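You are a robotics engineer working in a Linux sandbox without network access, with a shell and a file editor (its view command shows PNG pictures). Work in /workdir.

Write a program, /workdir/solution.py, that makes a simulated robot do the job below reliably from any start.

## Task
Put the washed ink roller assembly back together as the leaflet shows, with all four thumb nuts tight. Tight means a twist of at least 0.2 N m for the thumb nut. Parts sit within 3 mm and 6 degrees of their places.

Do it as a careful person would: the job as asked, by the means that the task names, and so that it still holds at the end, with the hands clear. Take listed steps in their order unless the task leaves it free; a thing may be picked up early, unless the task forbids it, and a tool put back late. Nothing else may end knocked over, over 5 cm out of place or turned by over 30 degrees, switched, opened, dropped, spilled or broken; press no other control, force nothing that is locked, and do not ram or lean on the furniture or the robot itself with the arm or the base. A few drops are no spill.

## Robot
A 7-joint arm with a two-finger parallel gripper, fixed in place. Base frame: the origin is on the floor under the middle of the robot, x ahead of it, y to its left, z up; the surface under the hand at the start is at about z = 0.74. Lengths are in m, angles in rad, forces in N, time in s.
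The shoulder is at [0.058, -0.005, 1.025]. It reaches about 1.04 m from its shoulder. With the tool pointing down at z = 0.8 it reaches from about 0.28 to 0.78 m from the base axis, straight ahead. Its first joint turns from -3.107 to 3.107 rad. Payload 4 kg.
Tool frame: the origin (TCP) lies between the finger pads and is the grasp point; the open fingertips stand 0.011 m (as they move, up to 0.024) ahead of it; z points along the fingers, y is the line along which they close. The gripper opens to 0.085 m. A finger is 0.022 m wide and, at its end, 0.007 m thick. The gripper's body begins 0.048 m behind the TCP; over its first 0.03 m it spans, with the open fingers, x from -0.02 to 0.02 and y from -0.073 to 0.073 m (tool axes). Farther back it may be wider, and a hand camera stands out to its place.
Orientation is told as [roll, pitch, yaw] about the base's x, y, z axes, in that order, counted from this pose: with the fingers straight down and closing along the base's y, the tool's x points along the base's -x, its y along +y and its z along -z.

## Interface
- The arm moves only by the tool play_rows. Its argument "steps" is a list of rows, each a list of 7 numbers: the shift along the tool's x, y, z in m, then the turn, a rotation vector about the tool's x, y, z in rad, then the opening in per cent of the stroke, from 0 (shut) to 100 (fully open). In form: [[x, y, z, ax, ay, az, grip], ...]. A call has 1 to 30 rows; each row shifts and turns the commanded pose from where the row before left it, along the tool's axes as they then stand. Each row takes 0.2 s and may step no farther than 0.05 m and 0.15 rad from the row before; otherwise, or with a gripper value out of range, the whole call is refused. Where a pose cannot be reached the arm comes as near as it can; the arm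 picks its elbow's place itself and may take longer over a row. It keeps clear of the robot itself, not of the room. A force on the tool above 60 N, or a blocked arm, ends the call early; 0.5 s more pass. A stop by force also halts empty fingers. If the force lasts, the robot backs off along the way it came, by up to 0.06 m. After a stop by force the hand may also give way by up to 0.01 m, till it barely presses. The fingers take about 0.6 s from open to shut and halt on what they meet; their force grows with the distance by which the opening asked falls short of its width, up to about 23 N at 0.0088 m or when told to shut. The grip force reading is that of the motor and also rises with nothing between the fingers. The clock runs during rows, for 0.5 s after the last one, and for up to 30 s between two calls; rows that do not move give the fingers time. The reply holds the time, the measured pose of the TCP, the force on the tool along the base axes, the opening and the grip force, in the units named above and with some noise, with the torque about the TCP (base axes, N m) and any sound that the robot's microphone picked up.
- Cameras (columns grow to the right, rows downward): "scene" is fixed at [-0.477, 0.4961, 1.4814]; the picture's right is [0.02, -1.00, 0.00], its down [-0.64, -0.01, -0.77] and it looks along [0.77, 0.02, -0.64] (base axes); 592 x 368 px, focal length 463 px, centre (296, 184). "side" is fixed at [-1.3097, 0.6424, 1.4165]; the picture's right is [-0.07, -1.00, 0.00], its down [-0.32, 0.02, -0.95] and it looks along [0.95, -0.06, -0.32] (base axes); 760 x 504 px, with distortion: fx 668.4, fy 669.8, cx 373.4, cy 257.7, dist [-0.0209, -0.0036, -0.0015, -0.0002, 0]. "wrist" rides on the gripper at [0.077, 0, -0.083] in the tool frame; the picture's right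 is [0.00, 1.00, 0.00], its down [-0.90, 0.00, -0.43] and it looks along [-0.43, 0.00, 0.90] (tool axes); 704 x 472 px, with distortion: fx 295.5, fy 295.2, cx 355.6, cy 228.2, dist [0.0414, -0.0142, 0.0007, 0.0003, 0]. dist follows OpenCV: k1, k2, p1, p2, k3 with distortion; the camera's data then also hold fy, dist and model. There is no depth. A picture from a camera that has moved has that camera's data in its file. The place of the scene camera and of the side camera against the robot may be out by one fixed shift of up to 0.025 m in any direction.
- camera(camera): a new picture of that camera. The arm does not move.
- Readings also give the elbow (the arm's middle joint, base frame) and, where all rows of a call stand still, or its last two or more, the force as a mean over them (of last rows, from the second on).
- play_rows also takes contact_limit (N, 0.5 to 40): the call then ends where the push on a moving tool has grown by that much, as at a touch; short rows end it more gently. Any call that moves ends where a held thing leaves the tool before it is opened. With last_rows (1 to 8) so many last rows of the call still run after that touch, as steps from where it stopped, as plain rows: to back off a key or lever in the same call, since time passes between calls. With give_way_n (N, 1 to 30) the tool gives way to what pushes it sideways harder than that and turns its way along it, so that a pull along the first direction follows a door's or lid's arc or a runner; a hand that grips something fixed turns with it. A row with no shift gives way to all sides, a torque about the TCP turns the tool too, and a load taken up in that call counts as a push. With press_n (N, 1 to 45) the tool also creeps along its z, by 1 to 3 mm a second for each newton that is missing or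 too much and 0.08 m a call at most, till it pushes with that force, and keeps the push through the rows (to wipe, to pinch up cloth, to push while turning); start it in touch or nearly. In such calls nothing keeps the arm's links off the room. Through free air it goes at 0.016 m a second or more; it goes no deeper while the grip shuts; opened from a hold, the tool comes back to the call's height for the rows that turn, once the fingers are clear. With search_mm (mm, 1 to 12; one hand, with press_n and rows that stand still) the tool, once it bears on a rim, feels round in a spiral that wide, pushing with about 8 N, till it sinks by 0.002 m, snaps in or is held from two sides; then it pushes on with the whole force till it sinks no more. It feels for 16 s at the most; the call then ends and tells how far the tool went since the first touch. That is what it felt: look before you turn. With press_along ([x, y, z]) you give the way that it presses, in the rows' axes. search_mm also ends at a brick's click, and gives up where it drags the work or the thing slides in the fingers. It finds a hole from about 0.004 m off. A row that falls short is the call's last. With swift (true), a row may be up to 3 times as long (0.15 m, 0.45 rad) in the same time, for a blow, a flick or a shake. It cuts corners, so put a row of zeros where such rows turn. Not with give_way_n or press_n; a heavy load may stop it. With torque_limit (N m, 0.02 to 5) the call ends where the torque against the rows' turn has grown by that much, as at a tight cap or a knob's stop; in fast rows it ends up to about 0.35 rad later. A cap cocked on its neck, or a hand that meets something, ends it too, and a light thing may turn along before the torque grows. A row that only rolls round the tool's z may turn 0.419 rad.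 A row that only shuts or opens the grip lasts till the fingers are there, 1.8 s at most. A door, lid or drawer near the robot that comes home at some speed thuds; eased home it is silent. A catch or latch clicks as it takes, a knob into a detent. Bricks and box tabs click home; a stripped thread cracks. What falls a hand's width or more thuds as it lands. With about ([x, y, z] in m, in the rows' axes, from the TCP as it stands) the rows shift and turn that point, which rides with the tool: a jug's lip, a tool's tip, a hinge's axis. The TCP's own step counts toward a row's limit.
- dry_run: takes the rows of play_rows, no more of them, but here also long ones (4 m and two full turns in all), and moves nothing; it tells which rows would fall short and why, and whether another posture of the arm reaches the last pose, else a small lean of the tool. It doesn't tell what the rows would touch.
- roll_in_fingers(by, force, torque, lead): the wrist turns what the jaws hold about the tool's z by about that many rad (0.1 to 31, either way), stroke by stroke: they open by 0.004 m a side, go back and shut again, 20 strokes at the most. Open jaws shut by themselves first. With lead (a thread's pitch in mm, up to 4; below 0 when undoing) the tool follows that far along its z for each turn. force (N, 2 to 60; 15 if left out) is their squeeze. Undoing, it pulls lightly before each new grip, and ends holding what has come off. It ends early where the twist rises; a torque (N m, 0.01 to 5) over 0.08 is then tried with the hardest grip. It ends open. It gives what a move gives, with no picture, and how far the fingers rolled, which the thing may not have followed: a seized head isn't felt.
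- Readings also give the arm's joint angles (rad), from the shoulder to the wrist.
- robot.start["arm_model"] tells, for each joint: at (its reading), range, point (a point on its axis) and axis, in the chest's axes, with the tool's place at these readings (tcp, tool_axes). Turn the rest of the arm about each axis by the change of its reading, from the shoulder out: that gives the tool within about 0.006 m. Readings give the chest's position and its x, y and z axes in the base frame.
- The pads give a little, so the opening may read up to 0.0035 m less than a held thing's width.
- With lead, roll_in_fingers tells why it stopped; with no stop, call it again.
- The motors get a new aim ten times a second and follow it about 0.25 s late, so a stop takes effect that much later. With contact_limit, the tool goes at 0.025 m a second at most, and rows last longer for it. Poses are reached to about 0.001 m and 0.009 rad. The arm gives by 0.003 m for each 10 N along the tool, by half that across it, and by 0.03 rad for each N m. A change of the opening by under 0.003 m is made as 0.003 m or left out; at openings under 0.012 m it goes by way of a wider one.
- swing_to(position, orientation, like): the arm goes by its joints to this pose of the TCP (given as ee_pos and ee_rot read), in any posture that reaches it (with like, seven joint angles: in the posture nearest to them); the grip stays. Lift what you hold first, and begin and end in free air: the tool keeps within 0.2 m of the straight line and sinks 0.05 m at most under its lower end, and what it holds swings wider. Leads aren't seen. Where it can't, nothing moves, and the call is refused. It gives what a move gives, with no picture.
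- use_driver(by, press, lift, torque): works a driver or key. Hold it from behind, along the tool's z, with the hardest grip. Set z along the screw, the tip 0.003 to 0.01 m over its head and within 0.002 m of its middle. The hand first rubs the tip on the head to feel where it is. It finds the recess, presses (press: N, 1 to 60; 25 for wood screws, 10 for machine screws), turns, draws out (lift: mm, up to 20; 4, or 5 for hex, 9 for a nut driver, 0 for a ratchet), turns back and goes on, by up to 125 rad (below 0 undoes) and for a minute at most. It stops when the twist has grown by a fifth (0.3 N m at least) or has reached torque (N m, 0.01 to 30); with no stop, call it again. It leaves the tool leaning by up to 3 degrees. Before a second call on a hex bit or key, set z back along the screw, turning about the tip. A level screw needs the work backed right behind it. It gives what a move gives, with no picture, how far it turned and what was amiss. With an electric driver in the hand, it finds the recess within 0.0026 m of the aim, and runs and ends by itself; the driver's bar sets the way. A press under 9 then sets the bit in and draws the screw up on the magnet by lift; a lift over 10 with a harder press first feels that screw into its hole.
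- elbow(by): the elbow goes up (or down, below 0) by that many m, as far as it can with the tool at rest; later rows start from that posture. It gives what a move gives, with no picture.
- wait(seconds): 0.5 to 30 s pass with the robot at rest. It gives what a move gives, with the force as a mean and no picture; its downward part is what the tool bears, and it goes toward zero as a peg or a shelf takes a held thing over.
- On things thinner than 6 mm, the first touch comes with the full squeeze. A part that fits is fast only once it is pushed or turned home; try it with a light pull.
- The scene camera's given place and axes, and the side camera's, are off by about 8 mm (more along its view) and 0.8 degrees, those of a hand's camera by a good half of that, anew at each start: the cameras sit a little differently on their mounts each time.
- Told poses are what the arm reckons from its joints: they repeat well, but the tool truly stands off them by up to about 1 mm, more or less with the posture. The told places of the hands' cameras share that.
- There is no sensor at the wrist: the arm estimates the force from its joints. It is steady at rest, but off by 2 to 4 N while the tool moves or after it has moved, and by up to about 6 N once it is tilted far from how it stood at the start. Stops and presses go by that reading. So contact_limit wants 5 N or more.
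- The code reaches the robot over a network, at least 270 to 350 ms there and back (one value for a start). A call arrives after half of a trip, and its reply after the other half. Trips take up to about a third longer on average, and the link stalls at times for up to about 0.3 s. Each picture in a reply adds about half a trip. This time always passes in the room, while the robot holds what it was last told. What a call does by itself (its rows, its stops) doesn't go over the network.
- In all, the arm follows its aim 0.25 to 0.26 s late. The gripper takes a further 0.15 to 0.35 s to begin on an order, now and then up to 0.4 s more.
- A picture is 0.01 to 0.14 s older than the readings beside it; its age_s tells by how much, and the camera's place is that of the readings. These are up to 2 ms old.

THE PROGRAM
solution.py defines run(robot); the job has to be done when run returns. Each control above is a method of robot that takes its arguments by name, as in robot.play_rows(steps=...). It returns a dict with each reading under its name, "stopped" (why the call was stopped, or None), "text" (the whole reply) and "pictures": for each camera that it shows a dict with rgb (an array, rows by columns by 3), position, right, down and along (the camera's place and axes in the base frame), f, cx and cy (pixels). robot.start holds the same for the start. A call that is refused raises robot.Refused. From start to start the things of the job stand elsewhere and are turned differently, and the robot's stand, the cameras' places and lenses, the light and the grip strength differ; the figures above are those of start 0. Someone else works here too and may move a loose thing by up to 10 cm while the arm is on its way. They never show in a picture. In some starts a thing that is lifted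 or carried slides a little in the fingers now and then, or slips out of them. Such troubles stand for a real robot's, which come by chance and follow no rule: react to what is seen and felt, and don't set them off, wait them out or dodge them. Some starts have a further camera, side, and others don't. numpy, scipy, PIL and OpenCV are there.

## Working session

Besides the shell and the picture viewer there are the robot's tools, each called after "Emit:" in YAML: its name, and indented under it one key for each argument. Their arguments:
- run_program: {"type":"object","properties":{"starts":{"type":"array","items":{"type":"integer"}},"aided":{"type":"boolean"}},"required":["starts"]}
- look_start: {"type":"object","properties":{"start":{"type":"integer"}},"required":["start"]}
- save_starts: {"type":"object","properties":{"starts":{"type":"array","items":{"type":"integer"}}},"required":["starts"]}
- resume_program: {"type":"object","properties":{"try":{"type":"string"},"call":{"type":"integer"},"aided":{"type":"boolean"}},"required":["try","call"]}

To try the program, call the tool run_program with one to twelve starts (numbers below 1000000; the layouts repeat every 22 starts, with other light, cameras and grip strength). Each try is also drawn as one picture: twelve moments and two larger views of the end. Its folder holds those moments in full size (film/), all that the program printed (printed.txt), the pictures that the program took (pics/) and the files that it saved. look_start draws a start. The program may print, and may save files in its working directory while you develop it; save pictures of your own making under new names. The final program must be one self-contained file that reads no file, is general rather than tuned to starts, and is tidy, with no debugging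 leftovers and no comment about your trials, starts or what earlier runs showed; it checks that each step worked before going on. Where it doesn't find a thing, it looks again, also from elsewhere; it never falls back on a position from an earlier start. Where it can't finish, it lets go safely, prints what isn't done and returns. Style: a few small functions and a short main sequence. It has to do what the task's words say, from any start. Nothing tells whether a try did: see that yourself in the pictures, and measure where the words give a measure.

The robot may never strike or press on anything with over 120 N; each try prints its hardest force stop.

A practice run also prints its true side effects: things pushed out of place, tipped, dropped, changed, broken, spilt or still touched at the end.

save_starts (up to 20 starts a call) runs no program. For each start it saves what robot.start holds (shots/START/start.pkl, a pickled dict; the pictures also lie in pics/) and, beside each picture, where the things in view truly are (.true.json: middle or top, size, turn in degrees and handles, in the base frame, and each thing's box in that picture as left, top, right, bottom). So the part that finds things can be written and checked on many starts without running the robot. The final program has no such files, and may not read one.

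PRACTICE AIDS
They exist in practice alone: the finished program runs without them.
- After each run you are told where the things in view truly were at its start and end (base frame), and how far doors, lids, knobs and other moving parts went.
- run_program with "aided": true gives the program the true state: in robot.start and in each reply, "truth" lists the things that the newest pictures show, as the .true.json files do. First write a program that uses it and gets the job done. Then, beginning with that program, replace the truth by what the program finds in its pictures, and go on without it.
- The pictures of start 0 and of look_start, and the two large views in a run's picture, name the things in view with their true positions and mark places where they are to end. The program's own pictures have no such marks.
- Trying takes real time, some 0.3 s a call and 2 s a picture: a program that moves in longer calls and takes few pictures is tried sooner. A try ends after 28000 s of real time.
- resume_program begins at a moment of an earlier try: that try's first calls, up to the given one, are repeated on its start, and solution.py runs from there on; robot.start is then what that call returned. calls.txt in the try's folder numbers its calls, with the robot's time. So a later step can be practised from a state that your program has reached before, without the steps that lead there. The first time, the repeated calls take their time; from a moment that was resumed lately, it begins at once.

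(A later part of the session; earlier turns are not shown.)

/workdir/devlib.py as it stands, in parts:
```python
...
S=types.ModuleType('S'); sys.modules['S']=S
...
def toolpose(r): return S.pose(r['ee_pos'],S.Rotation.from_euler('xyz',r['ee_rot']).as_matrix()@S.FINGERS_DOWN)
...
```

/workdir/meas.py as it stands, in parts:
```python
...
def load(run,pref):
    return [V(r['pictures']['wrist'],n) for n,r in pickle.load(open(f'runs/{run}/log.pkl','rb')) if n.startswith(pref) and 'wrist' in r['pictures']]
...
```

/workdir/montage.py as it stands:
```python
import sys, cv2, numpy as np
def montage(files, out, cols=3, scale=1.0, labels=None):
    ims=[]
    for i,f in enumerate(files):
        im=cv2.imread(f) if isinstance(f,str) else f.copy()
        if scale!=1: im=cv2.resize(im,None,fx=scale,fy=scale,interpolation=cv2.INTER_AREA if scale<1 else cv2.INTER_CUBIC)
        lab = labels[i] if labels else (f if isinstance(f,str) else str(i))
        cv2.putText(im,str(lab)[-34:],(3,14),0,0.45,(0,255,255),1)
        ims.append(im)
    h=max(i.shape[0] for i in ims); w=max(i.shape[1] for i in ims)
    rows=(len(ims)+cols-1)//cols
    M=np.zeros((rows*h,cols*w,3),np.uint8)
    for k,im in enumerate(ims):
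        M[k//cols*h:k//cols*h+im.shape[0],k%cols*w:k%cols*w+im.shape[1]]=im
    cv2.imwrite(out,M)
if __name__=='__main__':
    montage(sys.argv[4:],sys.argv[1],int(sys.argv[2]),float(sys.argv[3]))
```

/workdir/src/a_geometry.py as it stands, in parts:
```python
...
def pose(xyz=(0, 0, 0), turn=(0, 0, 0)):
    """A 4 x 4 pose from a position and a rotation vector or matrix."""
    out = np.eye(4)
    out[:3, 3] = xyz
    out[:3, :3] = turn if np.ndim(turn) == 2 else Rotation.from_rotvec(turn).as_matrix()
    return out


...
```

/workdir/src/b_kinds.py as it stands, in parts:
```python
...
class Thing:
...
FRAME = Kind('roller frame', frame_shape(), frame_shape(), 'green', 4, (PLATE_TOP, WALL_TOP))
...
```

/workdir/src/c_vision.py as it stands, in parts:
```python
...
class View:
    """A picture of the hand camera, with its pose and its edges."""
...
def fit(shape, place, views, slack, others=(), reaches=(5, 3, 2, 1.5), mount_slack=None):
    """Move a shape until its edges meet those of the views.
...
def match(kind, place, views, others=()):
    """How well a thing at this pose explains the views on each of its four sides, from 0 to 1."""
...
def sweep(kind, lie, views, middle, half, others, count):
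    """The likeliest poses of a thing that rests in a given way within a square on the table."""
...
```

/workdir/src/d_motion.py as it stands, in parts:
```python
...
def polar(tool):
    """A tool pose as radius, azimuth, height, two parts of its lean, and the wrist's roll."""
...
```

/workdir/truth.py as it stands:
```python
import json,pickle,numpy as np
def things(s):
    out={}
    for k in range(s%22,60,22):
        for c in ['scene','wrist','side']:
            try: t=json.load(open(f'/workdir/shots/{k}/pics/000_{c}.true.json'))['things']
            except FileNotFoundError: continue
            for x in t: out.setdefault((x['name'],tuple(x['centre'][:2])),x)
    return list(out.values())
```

Emit:
run_program:
  starts: [44,57,64]

```text
start 44: the program ran to its end; ended at 20 s after 13 calls; force stops 0; side effects: none; picture: runs/009_start44/film.png
truly, at the start (base frame, m): roller frame middle [0.38, 0.454, 0.789], turned -33.0 degrees; drip pan middle [0.258, 0.356, 0.748], turned -57.0 degrees; bronze bearing middle [0.351, 0.262, 0.758], turned 16.0 degrees; bronze bearing middle [0.073, 0.602, 0.758], turned 10.0 degrees; nylon bearing middle [0.262, 0.623, 0.758], turned 57.0 degrees; nylon bearing middle [0.309, 0.596, 0.758], turned -155.0 degrees; bronze bearing middle [0.056, 0.76, 0.758], turned -19.0 degrees; bronze bearing middle [0.11, 0.491, 0.758], turned 49.0 degrees; rubber roller middle [0.547, 0.302, 0.769], turned -48.0 degrees; copper roller middle [0.603, 0.353, 0.769], turned -48.0 degrees; rubber roller middle [0.491, 0.252, 0.769], turned -48.0 degrees; keeper bar middle [0.218, 0.829, 0.745], turned -175.0 degrees; keeper bar middle [0.184, 0.601, 0.745], turned 66.0 degrees; thumb nut middle [0.058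, 0.544, 0.747], turned -116.0 degrees; thumb nut middle [-0.011, 0.629, 0.747], turned -30.0 degrees; thumb nut middle [0.708, 0.252, 0.747], turned 72.0 degrees
truly, at the end (base frame, m): roller frame middle [0.38, 0.454, 0.789], turned -33.0 degrees; drip pan middle [0.258, 0.356, 0.748], turned -57.0 degrees; bronze bearing middle [0.351, 0.262, 0.758], turned 16.0 degrees; bronze bearing middle [0.073, 0.602, 0.758], turned 10.0 degrees; nylon bearing middle [0.262, 0.623, 0.758], turned 57.0 degrees; nylon bearing middle [0.309, 0.596, 0.758], turned -155.0 degrees; bronze bearing middle [0.056, 0.76, 0.758], turned -19.0 degrees; bronze bearing middle [0.11, 0.491, 0.758], turned 49.0 degrees; rubber roller middle [0.547, 0.302, 0.769], turned -48.0 degrees; copper roller middle [0.603, 0.353, 0.769], turned -48.0 degrees; rubber roller middle [0.491, 0.252, 0.769], turned -48.0 degrees; keeper bar middle [0.218, 0.829, 0.745], turned -175.0 degrees; keeper bar middle [0.184, 0.601, 0.745], turned 66.0 degrees; thumb nut middle [0.058, 0.544, 0.747], turned -116.0 degrees; thumb nut middle [-0.011, 0.629, 0.747], turned -30.0 degrees; thumb nut middle [0.708, 0.252, 0.747], turned 72.0 degrees
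Traceback (most recent call last):
  File "solution.py", line 850, in run
    _run(_Proxy(robot))
    ~~~~^^^^^^^^^^^^^^^
  File "solution.py", line 795, in run
    survey(bench)
    ~~~~~~^^^^^^^
  File "solution.py", line 779, in survey
    bench.calibrate(views, 3 * MM)
    ~~~~~~~~~~~~~~~^^^^^^^^^^^^^^^
  File "solution.py", line 841, in _cal2
    _cal(s, views, *a); dbg('cal', _p(s.frame.pose), _d(np.eye(4), s.mount), 'match %.2f' % match(FRAME, s.frame.pose, views[-1:]))
    ~~~~^^^^^^^^^^^^^^
  File "solution.py", line 757, in calibrate
    self.frame.pose = fit(FRAME.shape, self.frame.pose, views, slack, self.besides(self.frame),
                                       ^^^^^^^^^^
  File "solution.py", line 657, in frame
    return next(thing for thing in self.things if thing.kind is FRAME)
StopIteration

things 0 clock 19 cpu 5 rss 154

start 57: the program ran to its end; ended at 57 s after 27 calls; force stops 0; side effects: none; picture: runs/009_start57/film.png
truly, at the start (base frame, m): roller frame middle [0.354, 0.472, 0.789], turned -50.0 degrees; drip pan middle [0.303, 0.288, 0.748], turned 12.0 degrees; bronze bearing middle [0.474, 0.518, 0.758], turned 166.0 degrees; bronze bearing middle [0.237, 0.598, 0.758], turned -92.0 degrees; nylon bearing middle [0.35, 0.839, 0.758], turned -47.0 degrees; nylon bearing middle [0.167, 0.511, 0.758], turned -93.0 degrees; bronze bearing middle [0.103, 0.686, 0.758], turned -19.0 degrees; bronze bearing middle [0.277, 0.379, 0.758], turned 128.0 degrees; rubber roller middle [0.524, 0.26, 0.769], turned -59.0 degrees; copper roller middle [0.588, 0.299, 0.769], turned -59.0 degrees; rubber roller middle [0.46, 0.222, 0.769], turned -59.0 degrees; keeper bar middle [0.127, 0.627, 0.745], turned 138.0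 degrees; keeper bar middle [0.082, 0.517, 0.745], turned 51.0 degrees; thumb nut middle [-0.02, 0.733, 0.747], turned -160.0 degrees; thumb nut middle [0.087, 0.808, 0.747], turned 108.0 degrees; thumb nut middle [0.406, 0.143, 0.747], turned -109.0 degrees
truly, at the end (base frame, m): roller frame middle [0.354, 0.472, 0.789], turned -50.0 degrees; drip pan middle [0.303, 0.288, 0.748], turned 12.0 degrees; bronze bearing middle [0.474, 0.518, 0.758], turned 166.0 degrees; bronze bearing middle [0.237, 0.598, 0.758], turned -92.0 degrees; nylon bearing middle [0.35, 0.839, 0.758], turned -47.0 degrees; nylon bearing middle [0.167, 0.511, 0.758], turned -93.0 degrees; bronze bearing middle [0.103, 0.686, 0.758], turned -19.0 degrees; bronze bearing middle [0.277, 0.379, 0.758], turned 128.0 degrees; rubber roller middle [0.524, 0.26, 0.769], turned -59.0 degrees; copper roller middle [0.588, 0.299, 0.769], turned -59.0 degrees; rubber roller middle [0.46, 0.222, 0.769], turned -59.0 degrees; keeper bar middle [0.127, 0.627, 0.745], turned 138.0 degrees; keeper bar middle [0.082, 0.517, 0.745], turned 51.0 degrees; thumb nut middle [-0.02, 0.733, 0.747], turned -160.0 degrees; thumb nut middle [0.087, 0.808, 0.747], turned 108.0 degrees; thumb nut middle [0.406, 0.143, 0.747], turned -109.0 degrees
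things 18 clock 57 cpu 34 rss 324

start 64: the program ran to its end; ended at 50 s after 26 calls; force stops 0; side effects: none; picture: runs/009_start64/film.png
truly, at the start (base frame, m): roller frame middle [0.434, 0.571, 0.789], turned 133.0 degrees; drip pan middle [0.366, 0.387, 0.748], turned 66.0 degrees; bronze bearing middle [0.291, 0.53, 0.758], turned -45.0 degrees; bronze bearing middle [0.068, 0.721, 0.758], turned -155.0 degrees; nylon bearing middle [0.596, 0.518, 0.758], turned 48.0 degrees; nylon bearing middle [0.284, 0.446, 0.758], turned -25.0 degrees; bronze bearing middle [0.221, 0.533, 0.758], turned -45.0 degrees; bronze bearing middle [0.305, 0.636, 0.758], turned 36.0 degrees; rubber roller middle [0.566, 0.348, 0.769], turned -45.0 degrees; copper roller middle [0.619, 0.401, 0.769], turned -45.0 degrees; rubber roller middle [0.513, 0.295, 0.769], turned -45.0 degrees; keeper bar middle [0.307, 0.776, 0.745], turned 172.0 degrees; keeper bar middle [0.116, 0.674, 0.745], turned -66.0 degrees; thumb nut middle [0.176, 0.621, 0.747], turned -90.0 degrees; thumb nut middle [0.266, 0.666, 0.747], turned -166.0 degrees; thumb nut middle [0.455, 0.241, 0.747], turned 79.0 degrees
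truly, at the end (base frame, m): roller frame middle [0.434, 0.571, 0.789], turned 133.0 degrees; drip pan middle [0.366, 0.387, 0.748], turned 66.0 degrees; bronze bearing middle [0.291, 0.53, 0.758], turned -45.0 degrees; bronze bearing middle [0.068, 0.721, 0.758], turned -155.0 degrees; nylon bearing middle [0.596, 0.518, 0.758], turned 48.0 degrees; nylon bearing middle [0.284, 0.446, 0.758], turned -25.0 degrees; bronze bearing middle [0.221, 0.533, 0.758], turned -45.0 degrees; bronze bearing middle [0.305, 0.636, 0.758], turned 36.0 degrees; rubber roller middle [0.566, 0.348, 0.769], turned -45.0 degrees; copper roller middle [0.619, 0.401, 0.769], turned -45.0 degrees; rubber roller middle [0.513, 0.295, 0.769], turned -45.0 degrees; keeper bar middle [0.307, 0.776, 0.745], turned 172.0 degrees; keeper bar middle [0.116, 0.674, 0.745], turned -66.0 degrees; thumb nut middle [0.176, 0.621, 0.747], turned -90.0 degrees; thumb nut middle [0.266, 0.666, 0.747], turned -166.0 degrees; thumb nut middle [0.455, 0.241, 0.747], turned 79.0 degrees
things 19 clock 50 cpu 36 rss 317
```

```bash
cd /workdir && head -24 tmp/mon.txt | cut -c1-140; cat runs/009_start57/trace.txt | cut -c1-260; grep '#' runs/009_start64/trace.txt | cut -c1-260; head -20 runs/009_start44/trace.txt | cut -c1-200
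```

```text
20:47:29
Mem:            3984         323        3640          13         239        3661
  RSS %CPU CMD
13332  0.3 /process_api --firecracker-init --addr 0.0.0.0:2024 --max-ws-buffer-size 32768 --block-local-connections --log-vsock-port 5002 --
20:47:35
Mem:            3984         328        3663          13         211        3656
  RSS %CPU CMD
12908  0.3 /process_api --firecracker-init --addr 0.0.0.0:2024 --max-ws-buffer-size 32768 --block-local-connections --log-vsock-port 5002 --
20:47:41
Mem:            3984         327        3681          13         194        3657
  RSS %CPU CMD
12908  0.3 /process_api --firecracker-init --addr 0.0.0.0:2024 --max-ws-buffer-size 32768 --block-local-connections --log-vsock-port 5002 --
20:47:47
Mem:            3984         329        3685          13         187        3655
  RSS %CPU CMD
12908  0.3 /process_api --firecracker-init --addr 0.0.0.0:2024 --max-ws-buffer-size 32768 --block-local-connections --log-vsock-port 5002 --
20:47:53
Mem:            3984         325        3692          13         180        3658
  RSS %CPU CMD
1 swing_to 0  t4 [0.473  0.1795 1.0995] F [0.6, 1.3, -2.2] Mz -0.12 op 85.1 q3,7 -0.05 1.56 elb 1.42  
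2 play_rows 7  t6 [0.6185 0.046  1.0406] F [-1.3, 0.5, -1.7] Mz -0.12 op 85.1 q3,7 0.09 1.61 elb 1.37  
3 camera {'camera': 'wrist'}
4 play_rows 6  t9 [0.5685 0.235  1.0397] F [-1.6, -0.6, -2.2] Mz -0.06 op 85.1 q3,7 -0.03 1.55 elb 1.37  
5 camera {'camera': 'wrist'}
6 play_rows 6  t11 [0.4578 0.3957 1.0409] F [0.7, -0.2, -2.0] Mz 0.02 op 85.1 q3,7 -0.11 1.53 elb 1.36  
7 camera {'camera': 'wrist'}
8 play_rows 6  t14 [0.2996 0.5059 1.0406] F [-1.6, 0.0, -1.3] Mz -0.01 op 85.1 q3,7 -0.19 1.50 elb 1.36  
9 camera {'camera': 'wrist'}
10 play_rows 6  t16 [0.1104 0.5577 1.0398] F [0.0, 1.5, -2.0] Mz 0.01 op 85.1 q3,7 -0.30 1.46 elb 1.36  
11 camera {'camera': 'wrist'}
12 play_rows 6  t19 [-0.0823  0.5419  1.0417] F [0.6, 0.9, -1.9] Mz 0.04 op 85.1 q3,7 -0.37 1.44 elb 1.36  
13 camera {'camera': 'wrist'}
   # find roller frame [('(0.3505 0.4716 0.7400 y130.4)', 0.41)] cpu 3.9
   # cal (0.3513 0.4724 0.7417 y130.6) d(-2.0 -0.1 2.8)mm (-0.2 0.3 -0.3)deg match 0.59
   # find leaflet [('(0.4635 0.5674 0.7417 y45.3)', 0.48)] cpu 1.6
14 play_rows 13  t28 [0.3112 0.4643 0.9296] F [-0.6, 0.9, -1.9] Mz 0.03 op 85.1 q3,7 -0.34 2.08 elb 1.36  
15 camera {'camera': 'wrist'}
   # cal (0.3535 0.4698 0.7420 y130.3) d(-2.9 3.7 3.9)mm (-0.1 0.2 -0.0)deg match 0.57
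16 play_rows 9  t32 [0.3284 0.5045 0.9311] F [-0.9, 1.4, -0.1] Mz 0.09 op 85.1 q3,7 -0.05 1.11 elb 1.34  
17 camera {'camera': 'wrist'}
   # cal (0.3530 0.4700 0.7423 y130.4) d(-2.2 3.6 3.4)mm (-0.1 0.1 -0.1)deg match 0.61
18 play_rows 10  t35 [0.3715 0.5054 0.9324] F [-1.4, 1.0, -2.0] Mz 0.05 op 85.1 q3,7 0.24 0.11 elb 1.33  
19 camera {'camera': 'wrist'}
   # cal (0.3530 0.4702 0.7431 y130.4) d(-2.1 3.9 2.5)mm (-0.1 0.2 -0.1)deg match 0.52
20 play_rows 10  t39 [0.3903 0.465  0.9318] F [0.1, 0.9, -0.8] Mz 0.08 op 85.1 q3,7 0.53 -0.89 elb 1.33  
21 camera {'camera': 'wrist'}
   # cal (0.3530 0.4701 0.7439 y130.4) d(-2.1 4.3 1.8)mm (-0.1 0.2 -0.1)deg match 0.56
22 play_rows 9  t43 [0.362  0.4347 0.9308] F [-1.8, 1.2, -1.3] Mz 0.07 op 85.1 q3,7 0.81 -1.84 elb 1.34  
23 camera {'camera': 'wrist'}
   # cal (0.3530 0.4701 0.7448 y130.4) d(-2.1 4.7 1.1)mm (-0.1 0.1 -0.1)deg match 0.59
24 play_rows 30  t51 [0.3559 0.4644 0.8317] F [-1.4, 1.4, -2.8] Mz 0.05 op 20.1 q3,7 -0.17 1.26 elb 1.32  
25 play_rows 6  t53 [0.3542 0.47   0.8124] F [1.0, 0.3, -2.7] Mz 0.03 op 20.1 q3,7 -0.35 1.87 elb 1.30  
26 play_rows 7 {'contact_limit': 7} t56 [0.3528 0.4701 0.7775] F [-0.7, 0.7, 0.5] Mz 0.04 op 20.1 q3,7 -0.33 1.84 elb 1.29  
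27 play_rows 2  t57 [0.3525 0.47   0.8127] F [-0.8, -0.6, -2.7] Mz 0.05 op 20.1 q3,7 -0.35 1.85 elb 1.31  
   # cal (0.3530 0.4701 0.7448 y130.4) d(-2.1 4.7 1.1)mm (-0.1 0.1 -0.1)deg match 0.59
   # find leaflet [('(0.4687 0.5657 0.7448 y45.7)', 0.49)] cpu 2.9
   # find rack [('(0.5236 0.2590 0.7448 y121.0)', 0.54)] cpu 5.0
   # find rubber roller [('(0.5229 0.2588 0.7738 y121.0)', 0.61), ('(0.4585 0.2204 0.7738 y120.9)', 0.56)] cpu 2.0
   # find copper roller [] cpu 1.9
   # find drip pan [('(0.3025 0.2862 0.7448 y11.8)', 0.52)] cpu 2.8
   # find keeper bar [('(0.1261 0.6254 0.7448 y47.8)', 0.72), ('(0.0810 0.5152 0.7448 y-38.9)', 0.68)] cpu 2.9
   # find bronze bearing [('(0.4731 0.5157 0.7448 y-13.8)', 0.55), ('(0.2357 0.5966 0.7448 y87.7)', 0.55), ('(0.2765 0.3777 0.7448 y127.7)', 0.52), ('(0.1020 0.6842 0.7448 y-18.8)', 0.5)] cpu 3.1
   # find nylon bearing [('(0.3491 0.8371 0.7448 y133.0)', 0.46), ('(0.1662 0.5086 0.7448 y87.5)', 0.42)] cpu 3.3
   # find thumb nut [('(0.7300 0.2622 0.7448 y0.6)', 0.71), ('(0.0859 0.8059 0.7448 y0.2)', 0.71), ('(-0.0206 0.7310 0.7448 y-0.2)', 0.7), ('(0.4048 0.1413 0.7448 y0.3)', 0.62)] cpu 1.5
   # find roller frame [('(0.4325 0.5646 0.7400 y132.8)', 0.45)] cpu 3.7
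   # cal (0.4364 0.5687 0.7382 y132.6) d(1.5 0.7 -2.6)mm (-0.1 0.3 0.1)deg match 0.00
   # find leaflet [('(0.5646 0.6021 0.7382 y46.6)', 0.5)] cpu 2.0
   # cal (0.4361 0.5698 0.7379 y132.7) d(2.1 0.1 -3.1)mm (-0.1 0.3 -0.0)deg match 0.59
   # cal (0.4360 0.5700 0.7384 y132.7) d(2.4 0.3 -3.6)mm (-0.1 0.3 -0.1)deg match 0.61
   # cal (0.4356 0.5702 0.7405 y132.7) d(2.7 0.8 -5.6)mm (-0.1 0.3 -0.1)deg match 0.56
   # cal (0.4355 0.5701 0.7414 y132.7) d(2.8 1.1 -6.3)mm (-0.1 0.3 -0.1)deg match 0.61
   # cal (0.4355 0.5701 0.7420 y132.7) d(2.8 1.2 -6.9)mm (-0.1 0.3 -0.1)deg match 0.61
   # cal (0.4356 0.5703 0.7397 y132.7) d(2.6 0.4 -4.9)mm (-0.1 0.3 -0.1)deg match 0.60
   # find leaflet [('(0.5640 0.6040 0.7397 y46.7)', 0.51)] cpu 3.0
   # find rack [('(0.5685 0.3480 0.7397 y134.7)', 0.58)] cpu 5.3
   # find rubber roller [('(0.5678 0.3478 0.7687 y134.7)', 0.59), ('(0.5138 0.2956 0.7687 y134.6)', 0.58)] cpu 2.1
   # find copper roller [('(0.6201 0.4015 0.7687 y134.7)', 0.46)] cpu 2.2
   # find drip pan [('(0.3677 0.3865 0.7397 y66.2)', 0.56)] cpu 2.9
   # find keeper bar [('(0.1171 0.6738 0.7397 y24.2)', 0.75), ('(0.3082 0.7760 0.7397 y82.4)', 0.74)] cpu 2.7
   # find bronze bearing [('(0.2225 0.5325 0.7397 y-44.5)', 0.57), ('(0.3062 0.6356 0.7397 y35.7)', 0.56), ('(0.0692 0.7198 0.7397 y24.8)', 0.54), ('(0.2923 0.5298 0.7397 y-44.7)', 0.5)] cpu 3.5
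   # find nylon bearing [('(0.5972 0.5176 0.7397 y48.3)', 0.57), ('(0.2857 0.4455 0.7397 y-24.8)', 0.54)] cpu 3.4
   # find thumb nut [('(0.2670 0.6651 0.7397 y0.3)', 0.75), ('(0.1771 0.6201 0.7397 y0.6)', 0.72), ('(0.6858 0.2575 0.7397 y-0.9)', 0.72), ('(0.4566 0.2399 0.7397 y-0.1)', 0.71)] cpu 1.6
1 swing_to 0  t2 [0.2952 0.3838 1.0997] F [-2.0, 0.2, 0.1] Mz -0.21 op 85.3 q3,7 0.00 1.58 elb 1.42  
2 play_rows 14  t6 [-0.0784  0.544   1.0408] F [0.1, -0.4, 0.2] Mz -0.18 op 85.3 q3,7 -0.31 1.45 elb 1.36  
3 camera {'camera': 'wrist'}
4 play_rows 6  t9 [0.1158 0.5567 1.0396] F [-1.2, -0.4, -1.2] Mz -0.13 op 85.3 q3,7 -0.21 1.50 elb 1.36  
5 camera {'camera': 'wrist'}
6 play_rows 6  t11 [0.3019 0.5053 1.0394] F [-0.7, -0.7, -0.8] Mz -0.1 op 85.3 q3,7 -0.11 1.53 elb 1.36  
7 camera {'camera': 'wrist'}
8 play_rows 6  t14 [0.4599 0.392  1.0417] F [-1.2, 1.2, -0.3] Mz -0.08 op 85.3 q3,7 -0.01 1.57 elb 1.37  
9 camera {'camera': 'wrist'}
10 play_rows 6  t16 [0.5709 0.2306 1.0407] F [0.4, -0.4, 0.0] Mz -0.05 op 85.3 q3,7 0.07 1.60 elb 1.37  
11 camera {'camera': 'wrist'}
12 play_rows 6  t19 [0.6174 0.0421 1.0421] F [-0.8, 0.6, 0.0] Mz -0.04 op 85.3 q3,7 0.17 1.63 elb 1.37  
13 camera {'camera': 'wrist'}
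   # find roller frame [] cpu 3.8
   # Traceback (most recent call last):
  File "solution.py", line 850, in run
    _run(_Proxy(robot))
    ~~~~^^^^^^^^^^^^^^^
  File "solution.py", line 795, in run
    survey(bench)
```

```bash
cd /workdir && cat >> devlib.py <<'E'
K={k.name:k for k in S.KINDS}
def rec(run):
    return pickle.load(open(glob.glob(f'/workdir/runs/{run}*/rec.pkl')[0] if '*' in run else f'/workdir/runs/{run}/rec.pkl','rb'))
def views(run,mount=None,only=None):
    R=rec(run); mount=R['mount'].copy() if mount is None else mount; out={}; last=R['start']
    for n,(name,kw,r) in enumerate(R['calls'],1):
        if isinstance(r,str): continue
        if 'ee_pos' in r: last=r
        if name=='camera' and kw['camera']=='wrist' and (only is None or n in only):
            p=dict(r['pictures']['wrist']); p['rgb']=cv2.imread(f'/workdir/runs/{run}/pics/{n:03d}_wrist.png')[...,::-1]
            out[n]=S.View(p,mount,toolpose(last),last['opening']); out[n].rgb=p['rgb']
    return out
def things_of(run): return [S.Thing(K[n],p,s) for n,p,s in rec(run)['things']]
def show(run,ns,out='/workdir/tmp/a.png',cols=3,scale=.75):
    montage([cv2.imread(f'/workdir/runs/{run}/pics/{n:03d}_wrist.png')[::-1,::-1].copy() for n in ns],out,cols,scale,list(ns))
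E
ls runs/009_start44/pics | head -20; python - <<'E'
from devlib import *
for run in ('009_start44','009_start57','009_start64'):
    V=list(views(run,np.eye(4)).values())[:6]
    az=np.mean([S.polar(v.tool)[1] for v in V]); mid=np.array([.06+.56*np.cos(az),.56*np.sin(az),.74])
    for P in S.sweep(S.FRAME,S.pose(),V,mid,.35,[],3):
        V[0].mount[:]=np.eye(4)
        Q=S.fit(S.FRAME.shape,P,V,[.005,.005,.001,0,0,.05],(),(12,8,5,3,2,1.5),[.004]*3+[.012]*3)
        print(run,P[:3,3].round(3),Q[:3,3].round(3),round(S.match(S.FRAME,Q,V),2),[round(S.match(S.FRAME,Q,[v]),2) for v in V],V[0].mount[:3,3].round(4))
show('009_start44',[3,5,7,9,11,13])
E
```

```text
000_scene.json
000_scene.png
000_side.json
000_side.png
000_wrist.json
000_wrist.png
004_wrist.json
004_wrist.png
006_wrist.json
006_wrist.png
009_wrist.json
009_wrist.png
011_wrist.json
011_wrist.png
014_wrist.json
014_wrist.png
016_wrist.json
016_wrist.png[ WARN:0@0.372] global loadsave.cpp:275 findDecoder imread_('/workdir/runs/009_start44/pics/003_wrist.png'): can't open/read file: check file path/integrity
Traceback (most recent call last):
  File "<stdin>", line 3, in <module>
  File "/workdir/devlib.py", line 42, in views
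    p=dict(r['pictures']['wrist']); p['rgb']=cv2.imread(f'/workdir/runs/{run}/pics/{n:03d}_wrist.png')[...,::-1]
                                             ~~~~~~~~~~~~~~~~~~~~~~~~~~~~~~~~~~~~~~~~~~~~~~~~~~~~~~~~~^^^^^^^^^^
TypeError: 'NoneType' object is not subscriptable
```

View /workdir/tmp/a.png

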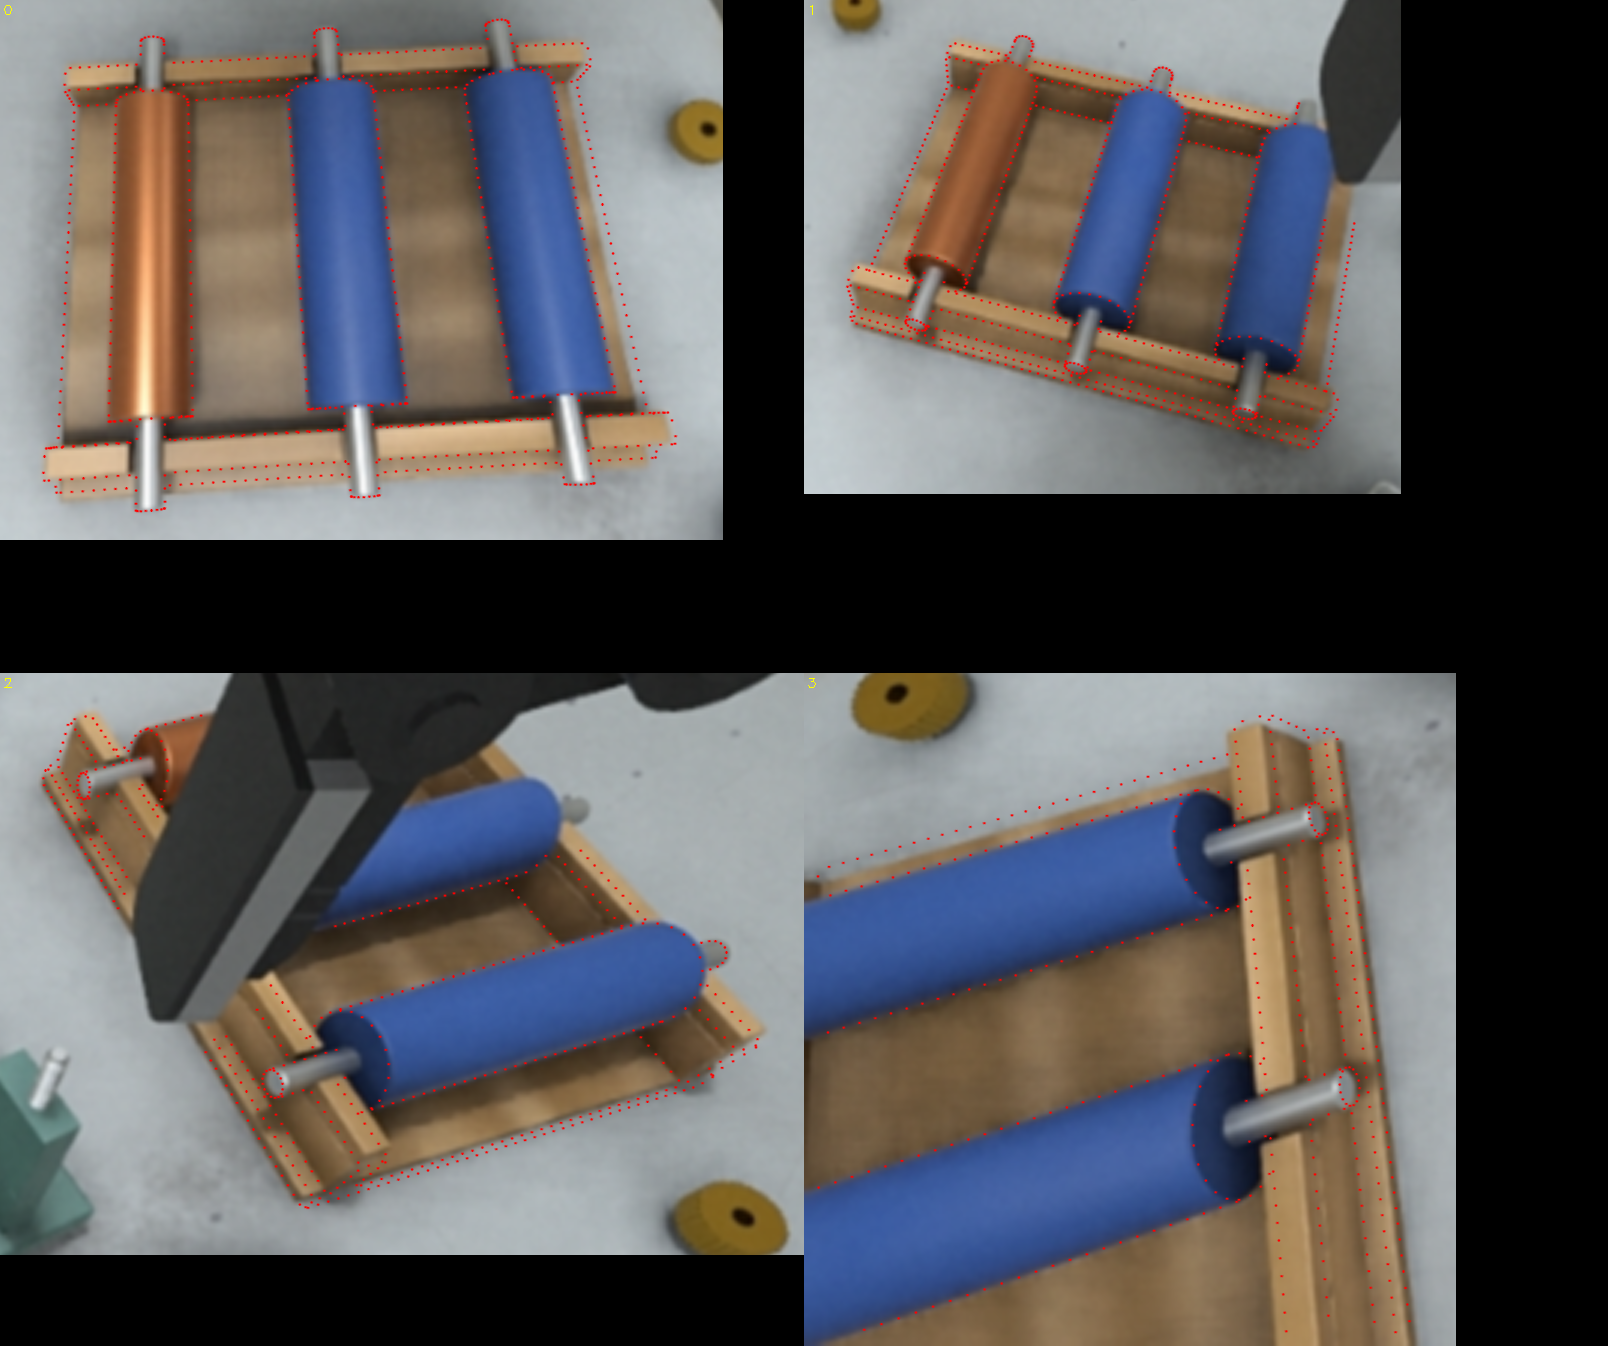

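```bash
cd /workdir && cat runs/009_start44/calls.txt | head -8; python - <<'E'
s=open('devlib.py').read()
s=s.replace('''cv2.imread(f'/workdir/runs/{run}/pics/{n:03d}_wrist.png')[...,::-1]''','''cv2.imread(picfiles(run)[n])[...,::-1]''')
s=s.replace('''cv2.imread(f'/workdir/runs/{run}/pics/{n:03d}_wrist.png')[::-1,::-1]''','''cv2.imread(picfiles(run)[n])[::-1,::-1]''')
s+='''
import functools
@functools.lru_cache(None)
def picfiles(run):
    fs=sorted(glob.glob(f'/workdir/runs/{run}/pics/*_wrist.png'),key=lambda f:int(os.path.basename(f).split('_')[0]))[1:]
    ns=[n for n,(name,kw,r) in enumerate(rec(run)['calls'],1) if name=='camera' and kw['camera']=='wrist']
    return dict(zip(ns,fs))
'''
open('devlib.py','w').write(s)
E
python - <<'E'
from devlib import *
for run in ('009_start44','009_start57','009_start64'):
    V=list(views(run,np.eye(4)).values())[:6]
    az=np.mean([S.polar(v.tool)[1] for v in V]); mid=np.array([.06+.56*np.cos(az),.56*np.sin(az),.74])
    for P in S.sweep(S.FRAME,S.pose(),V,mid,.35,[],3):
        V[0].mount[:]=np.eye(4)
        Q=S.fit(S.FRAME.shape,P,V,[.005,.005,.001,0,0,.05],(),(12,8,5,3,2,1.5),[.004]*3+[.012]*3)
        print(run,P[:3,3].round(3),Q[:3,3].round(3),round(S.match(S.FRAME,Q,V),2),[round(S.match(S.FRAME,Q,[v]),2) for v in V],V[0].mount[:3,3].round(4))
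show('009_start44',[3,5,7,9,11,13])
E
```

```text
1 2.5 s swing_to
2 6.1 s play_rows
3 6.5 s camera
4 8.7 s play_rows
5 9.1 s camera
6 11.3 s play_rows
7 11.6 s camera
8 13.8 s play_rows
009_start44 [0.38  0.461 0.74 ] [0.378 0.452 0.74 ] 0.53 [0.51, 0.47, 0.55, 0.51, 0.0, 0.0] [-0.0066 -0.0036  0.0012]
009_start44 [0.592 0.337 0.74 ] [0.609 0.348 0.74 ] 0.0 [0.0, 0.0, 0.0, 0.0, 0.0, 0.0] [ 0.0155  0.0015 -0.0082]
009_start44 [0.256 0.361 0.74 ] [0.261 0.349 0.741] 0.0 [0.0, 0.0, 0.0, 0.0, 0.0, 0.0] [-0.0023 -0.0103  0.0138]
009_start57 [0.349 0.471 0.74 ] [0.351 0.473 0.74 ] 0.55 [0.0, 0.0, 0.47, 0.53, 0.58, 0.58] [-0.0021 -0.0013  0.004 ]
009_start57 [0.569 0.283 0.74 ] [0.585 0.287 0.74 ] 0.0 [0.0, 0.0, 0.0, 0.0, 0.0, 0.0] [ 0.0116 -0.0036 -0.0039]
009_start57 [0.297 0.295 0.74 ] [0.298 0.3   0.74 ] 0.0 [0.0, 0.0, 0.0, 0.0, 0.0, 0.0] [ 0.0097  0.0054 -0.006 ]
009_start64 [0.431 0.566 0.74 ] [0.436 0.569 0.74 ] 0.61 [0.52, 0.62, 0.63, 0.54, 0.0, 0.0] [ 0.0015  0.001  -0.0042]
009_start64 [0.587 0.35  0.74 ] [0.58  0.352 0.74 ] 0.0 [0.0, 0.0, 0.0, 0.0, 0.0, 0.0] [0.0004 0.0065 0.0002]
009_start64 [0.363 0.39  0.74 ] [0.367 0.395 0.74 ] 0.0 [0.0, 0.0, 0.0, 0.0, 0.0, 0.0] [ 0.0048  0.0018 -0.0028]
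```

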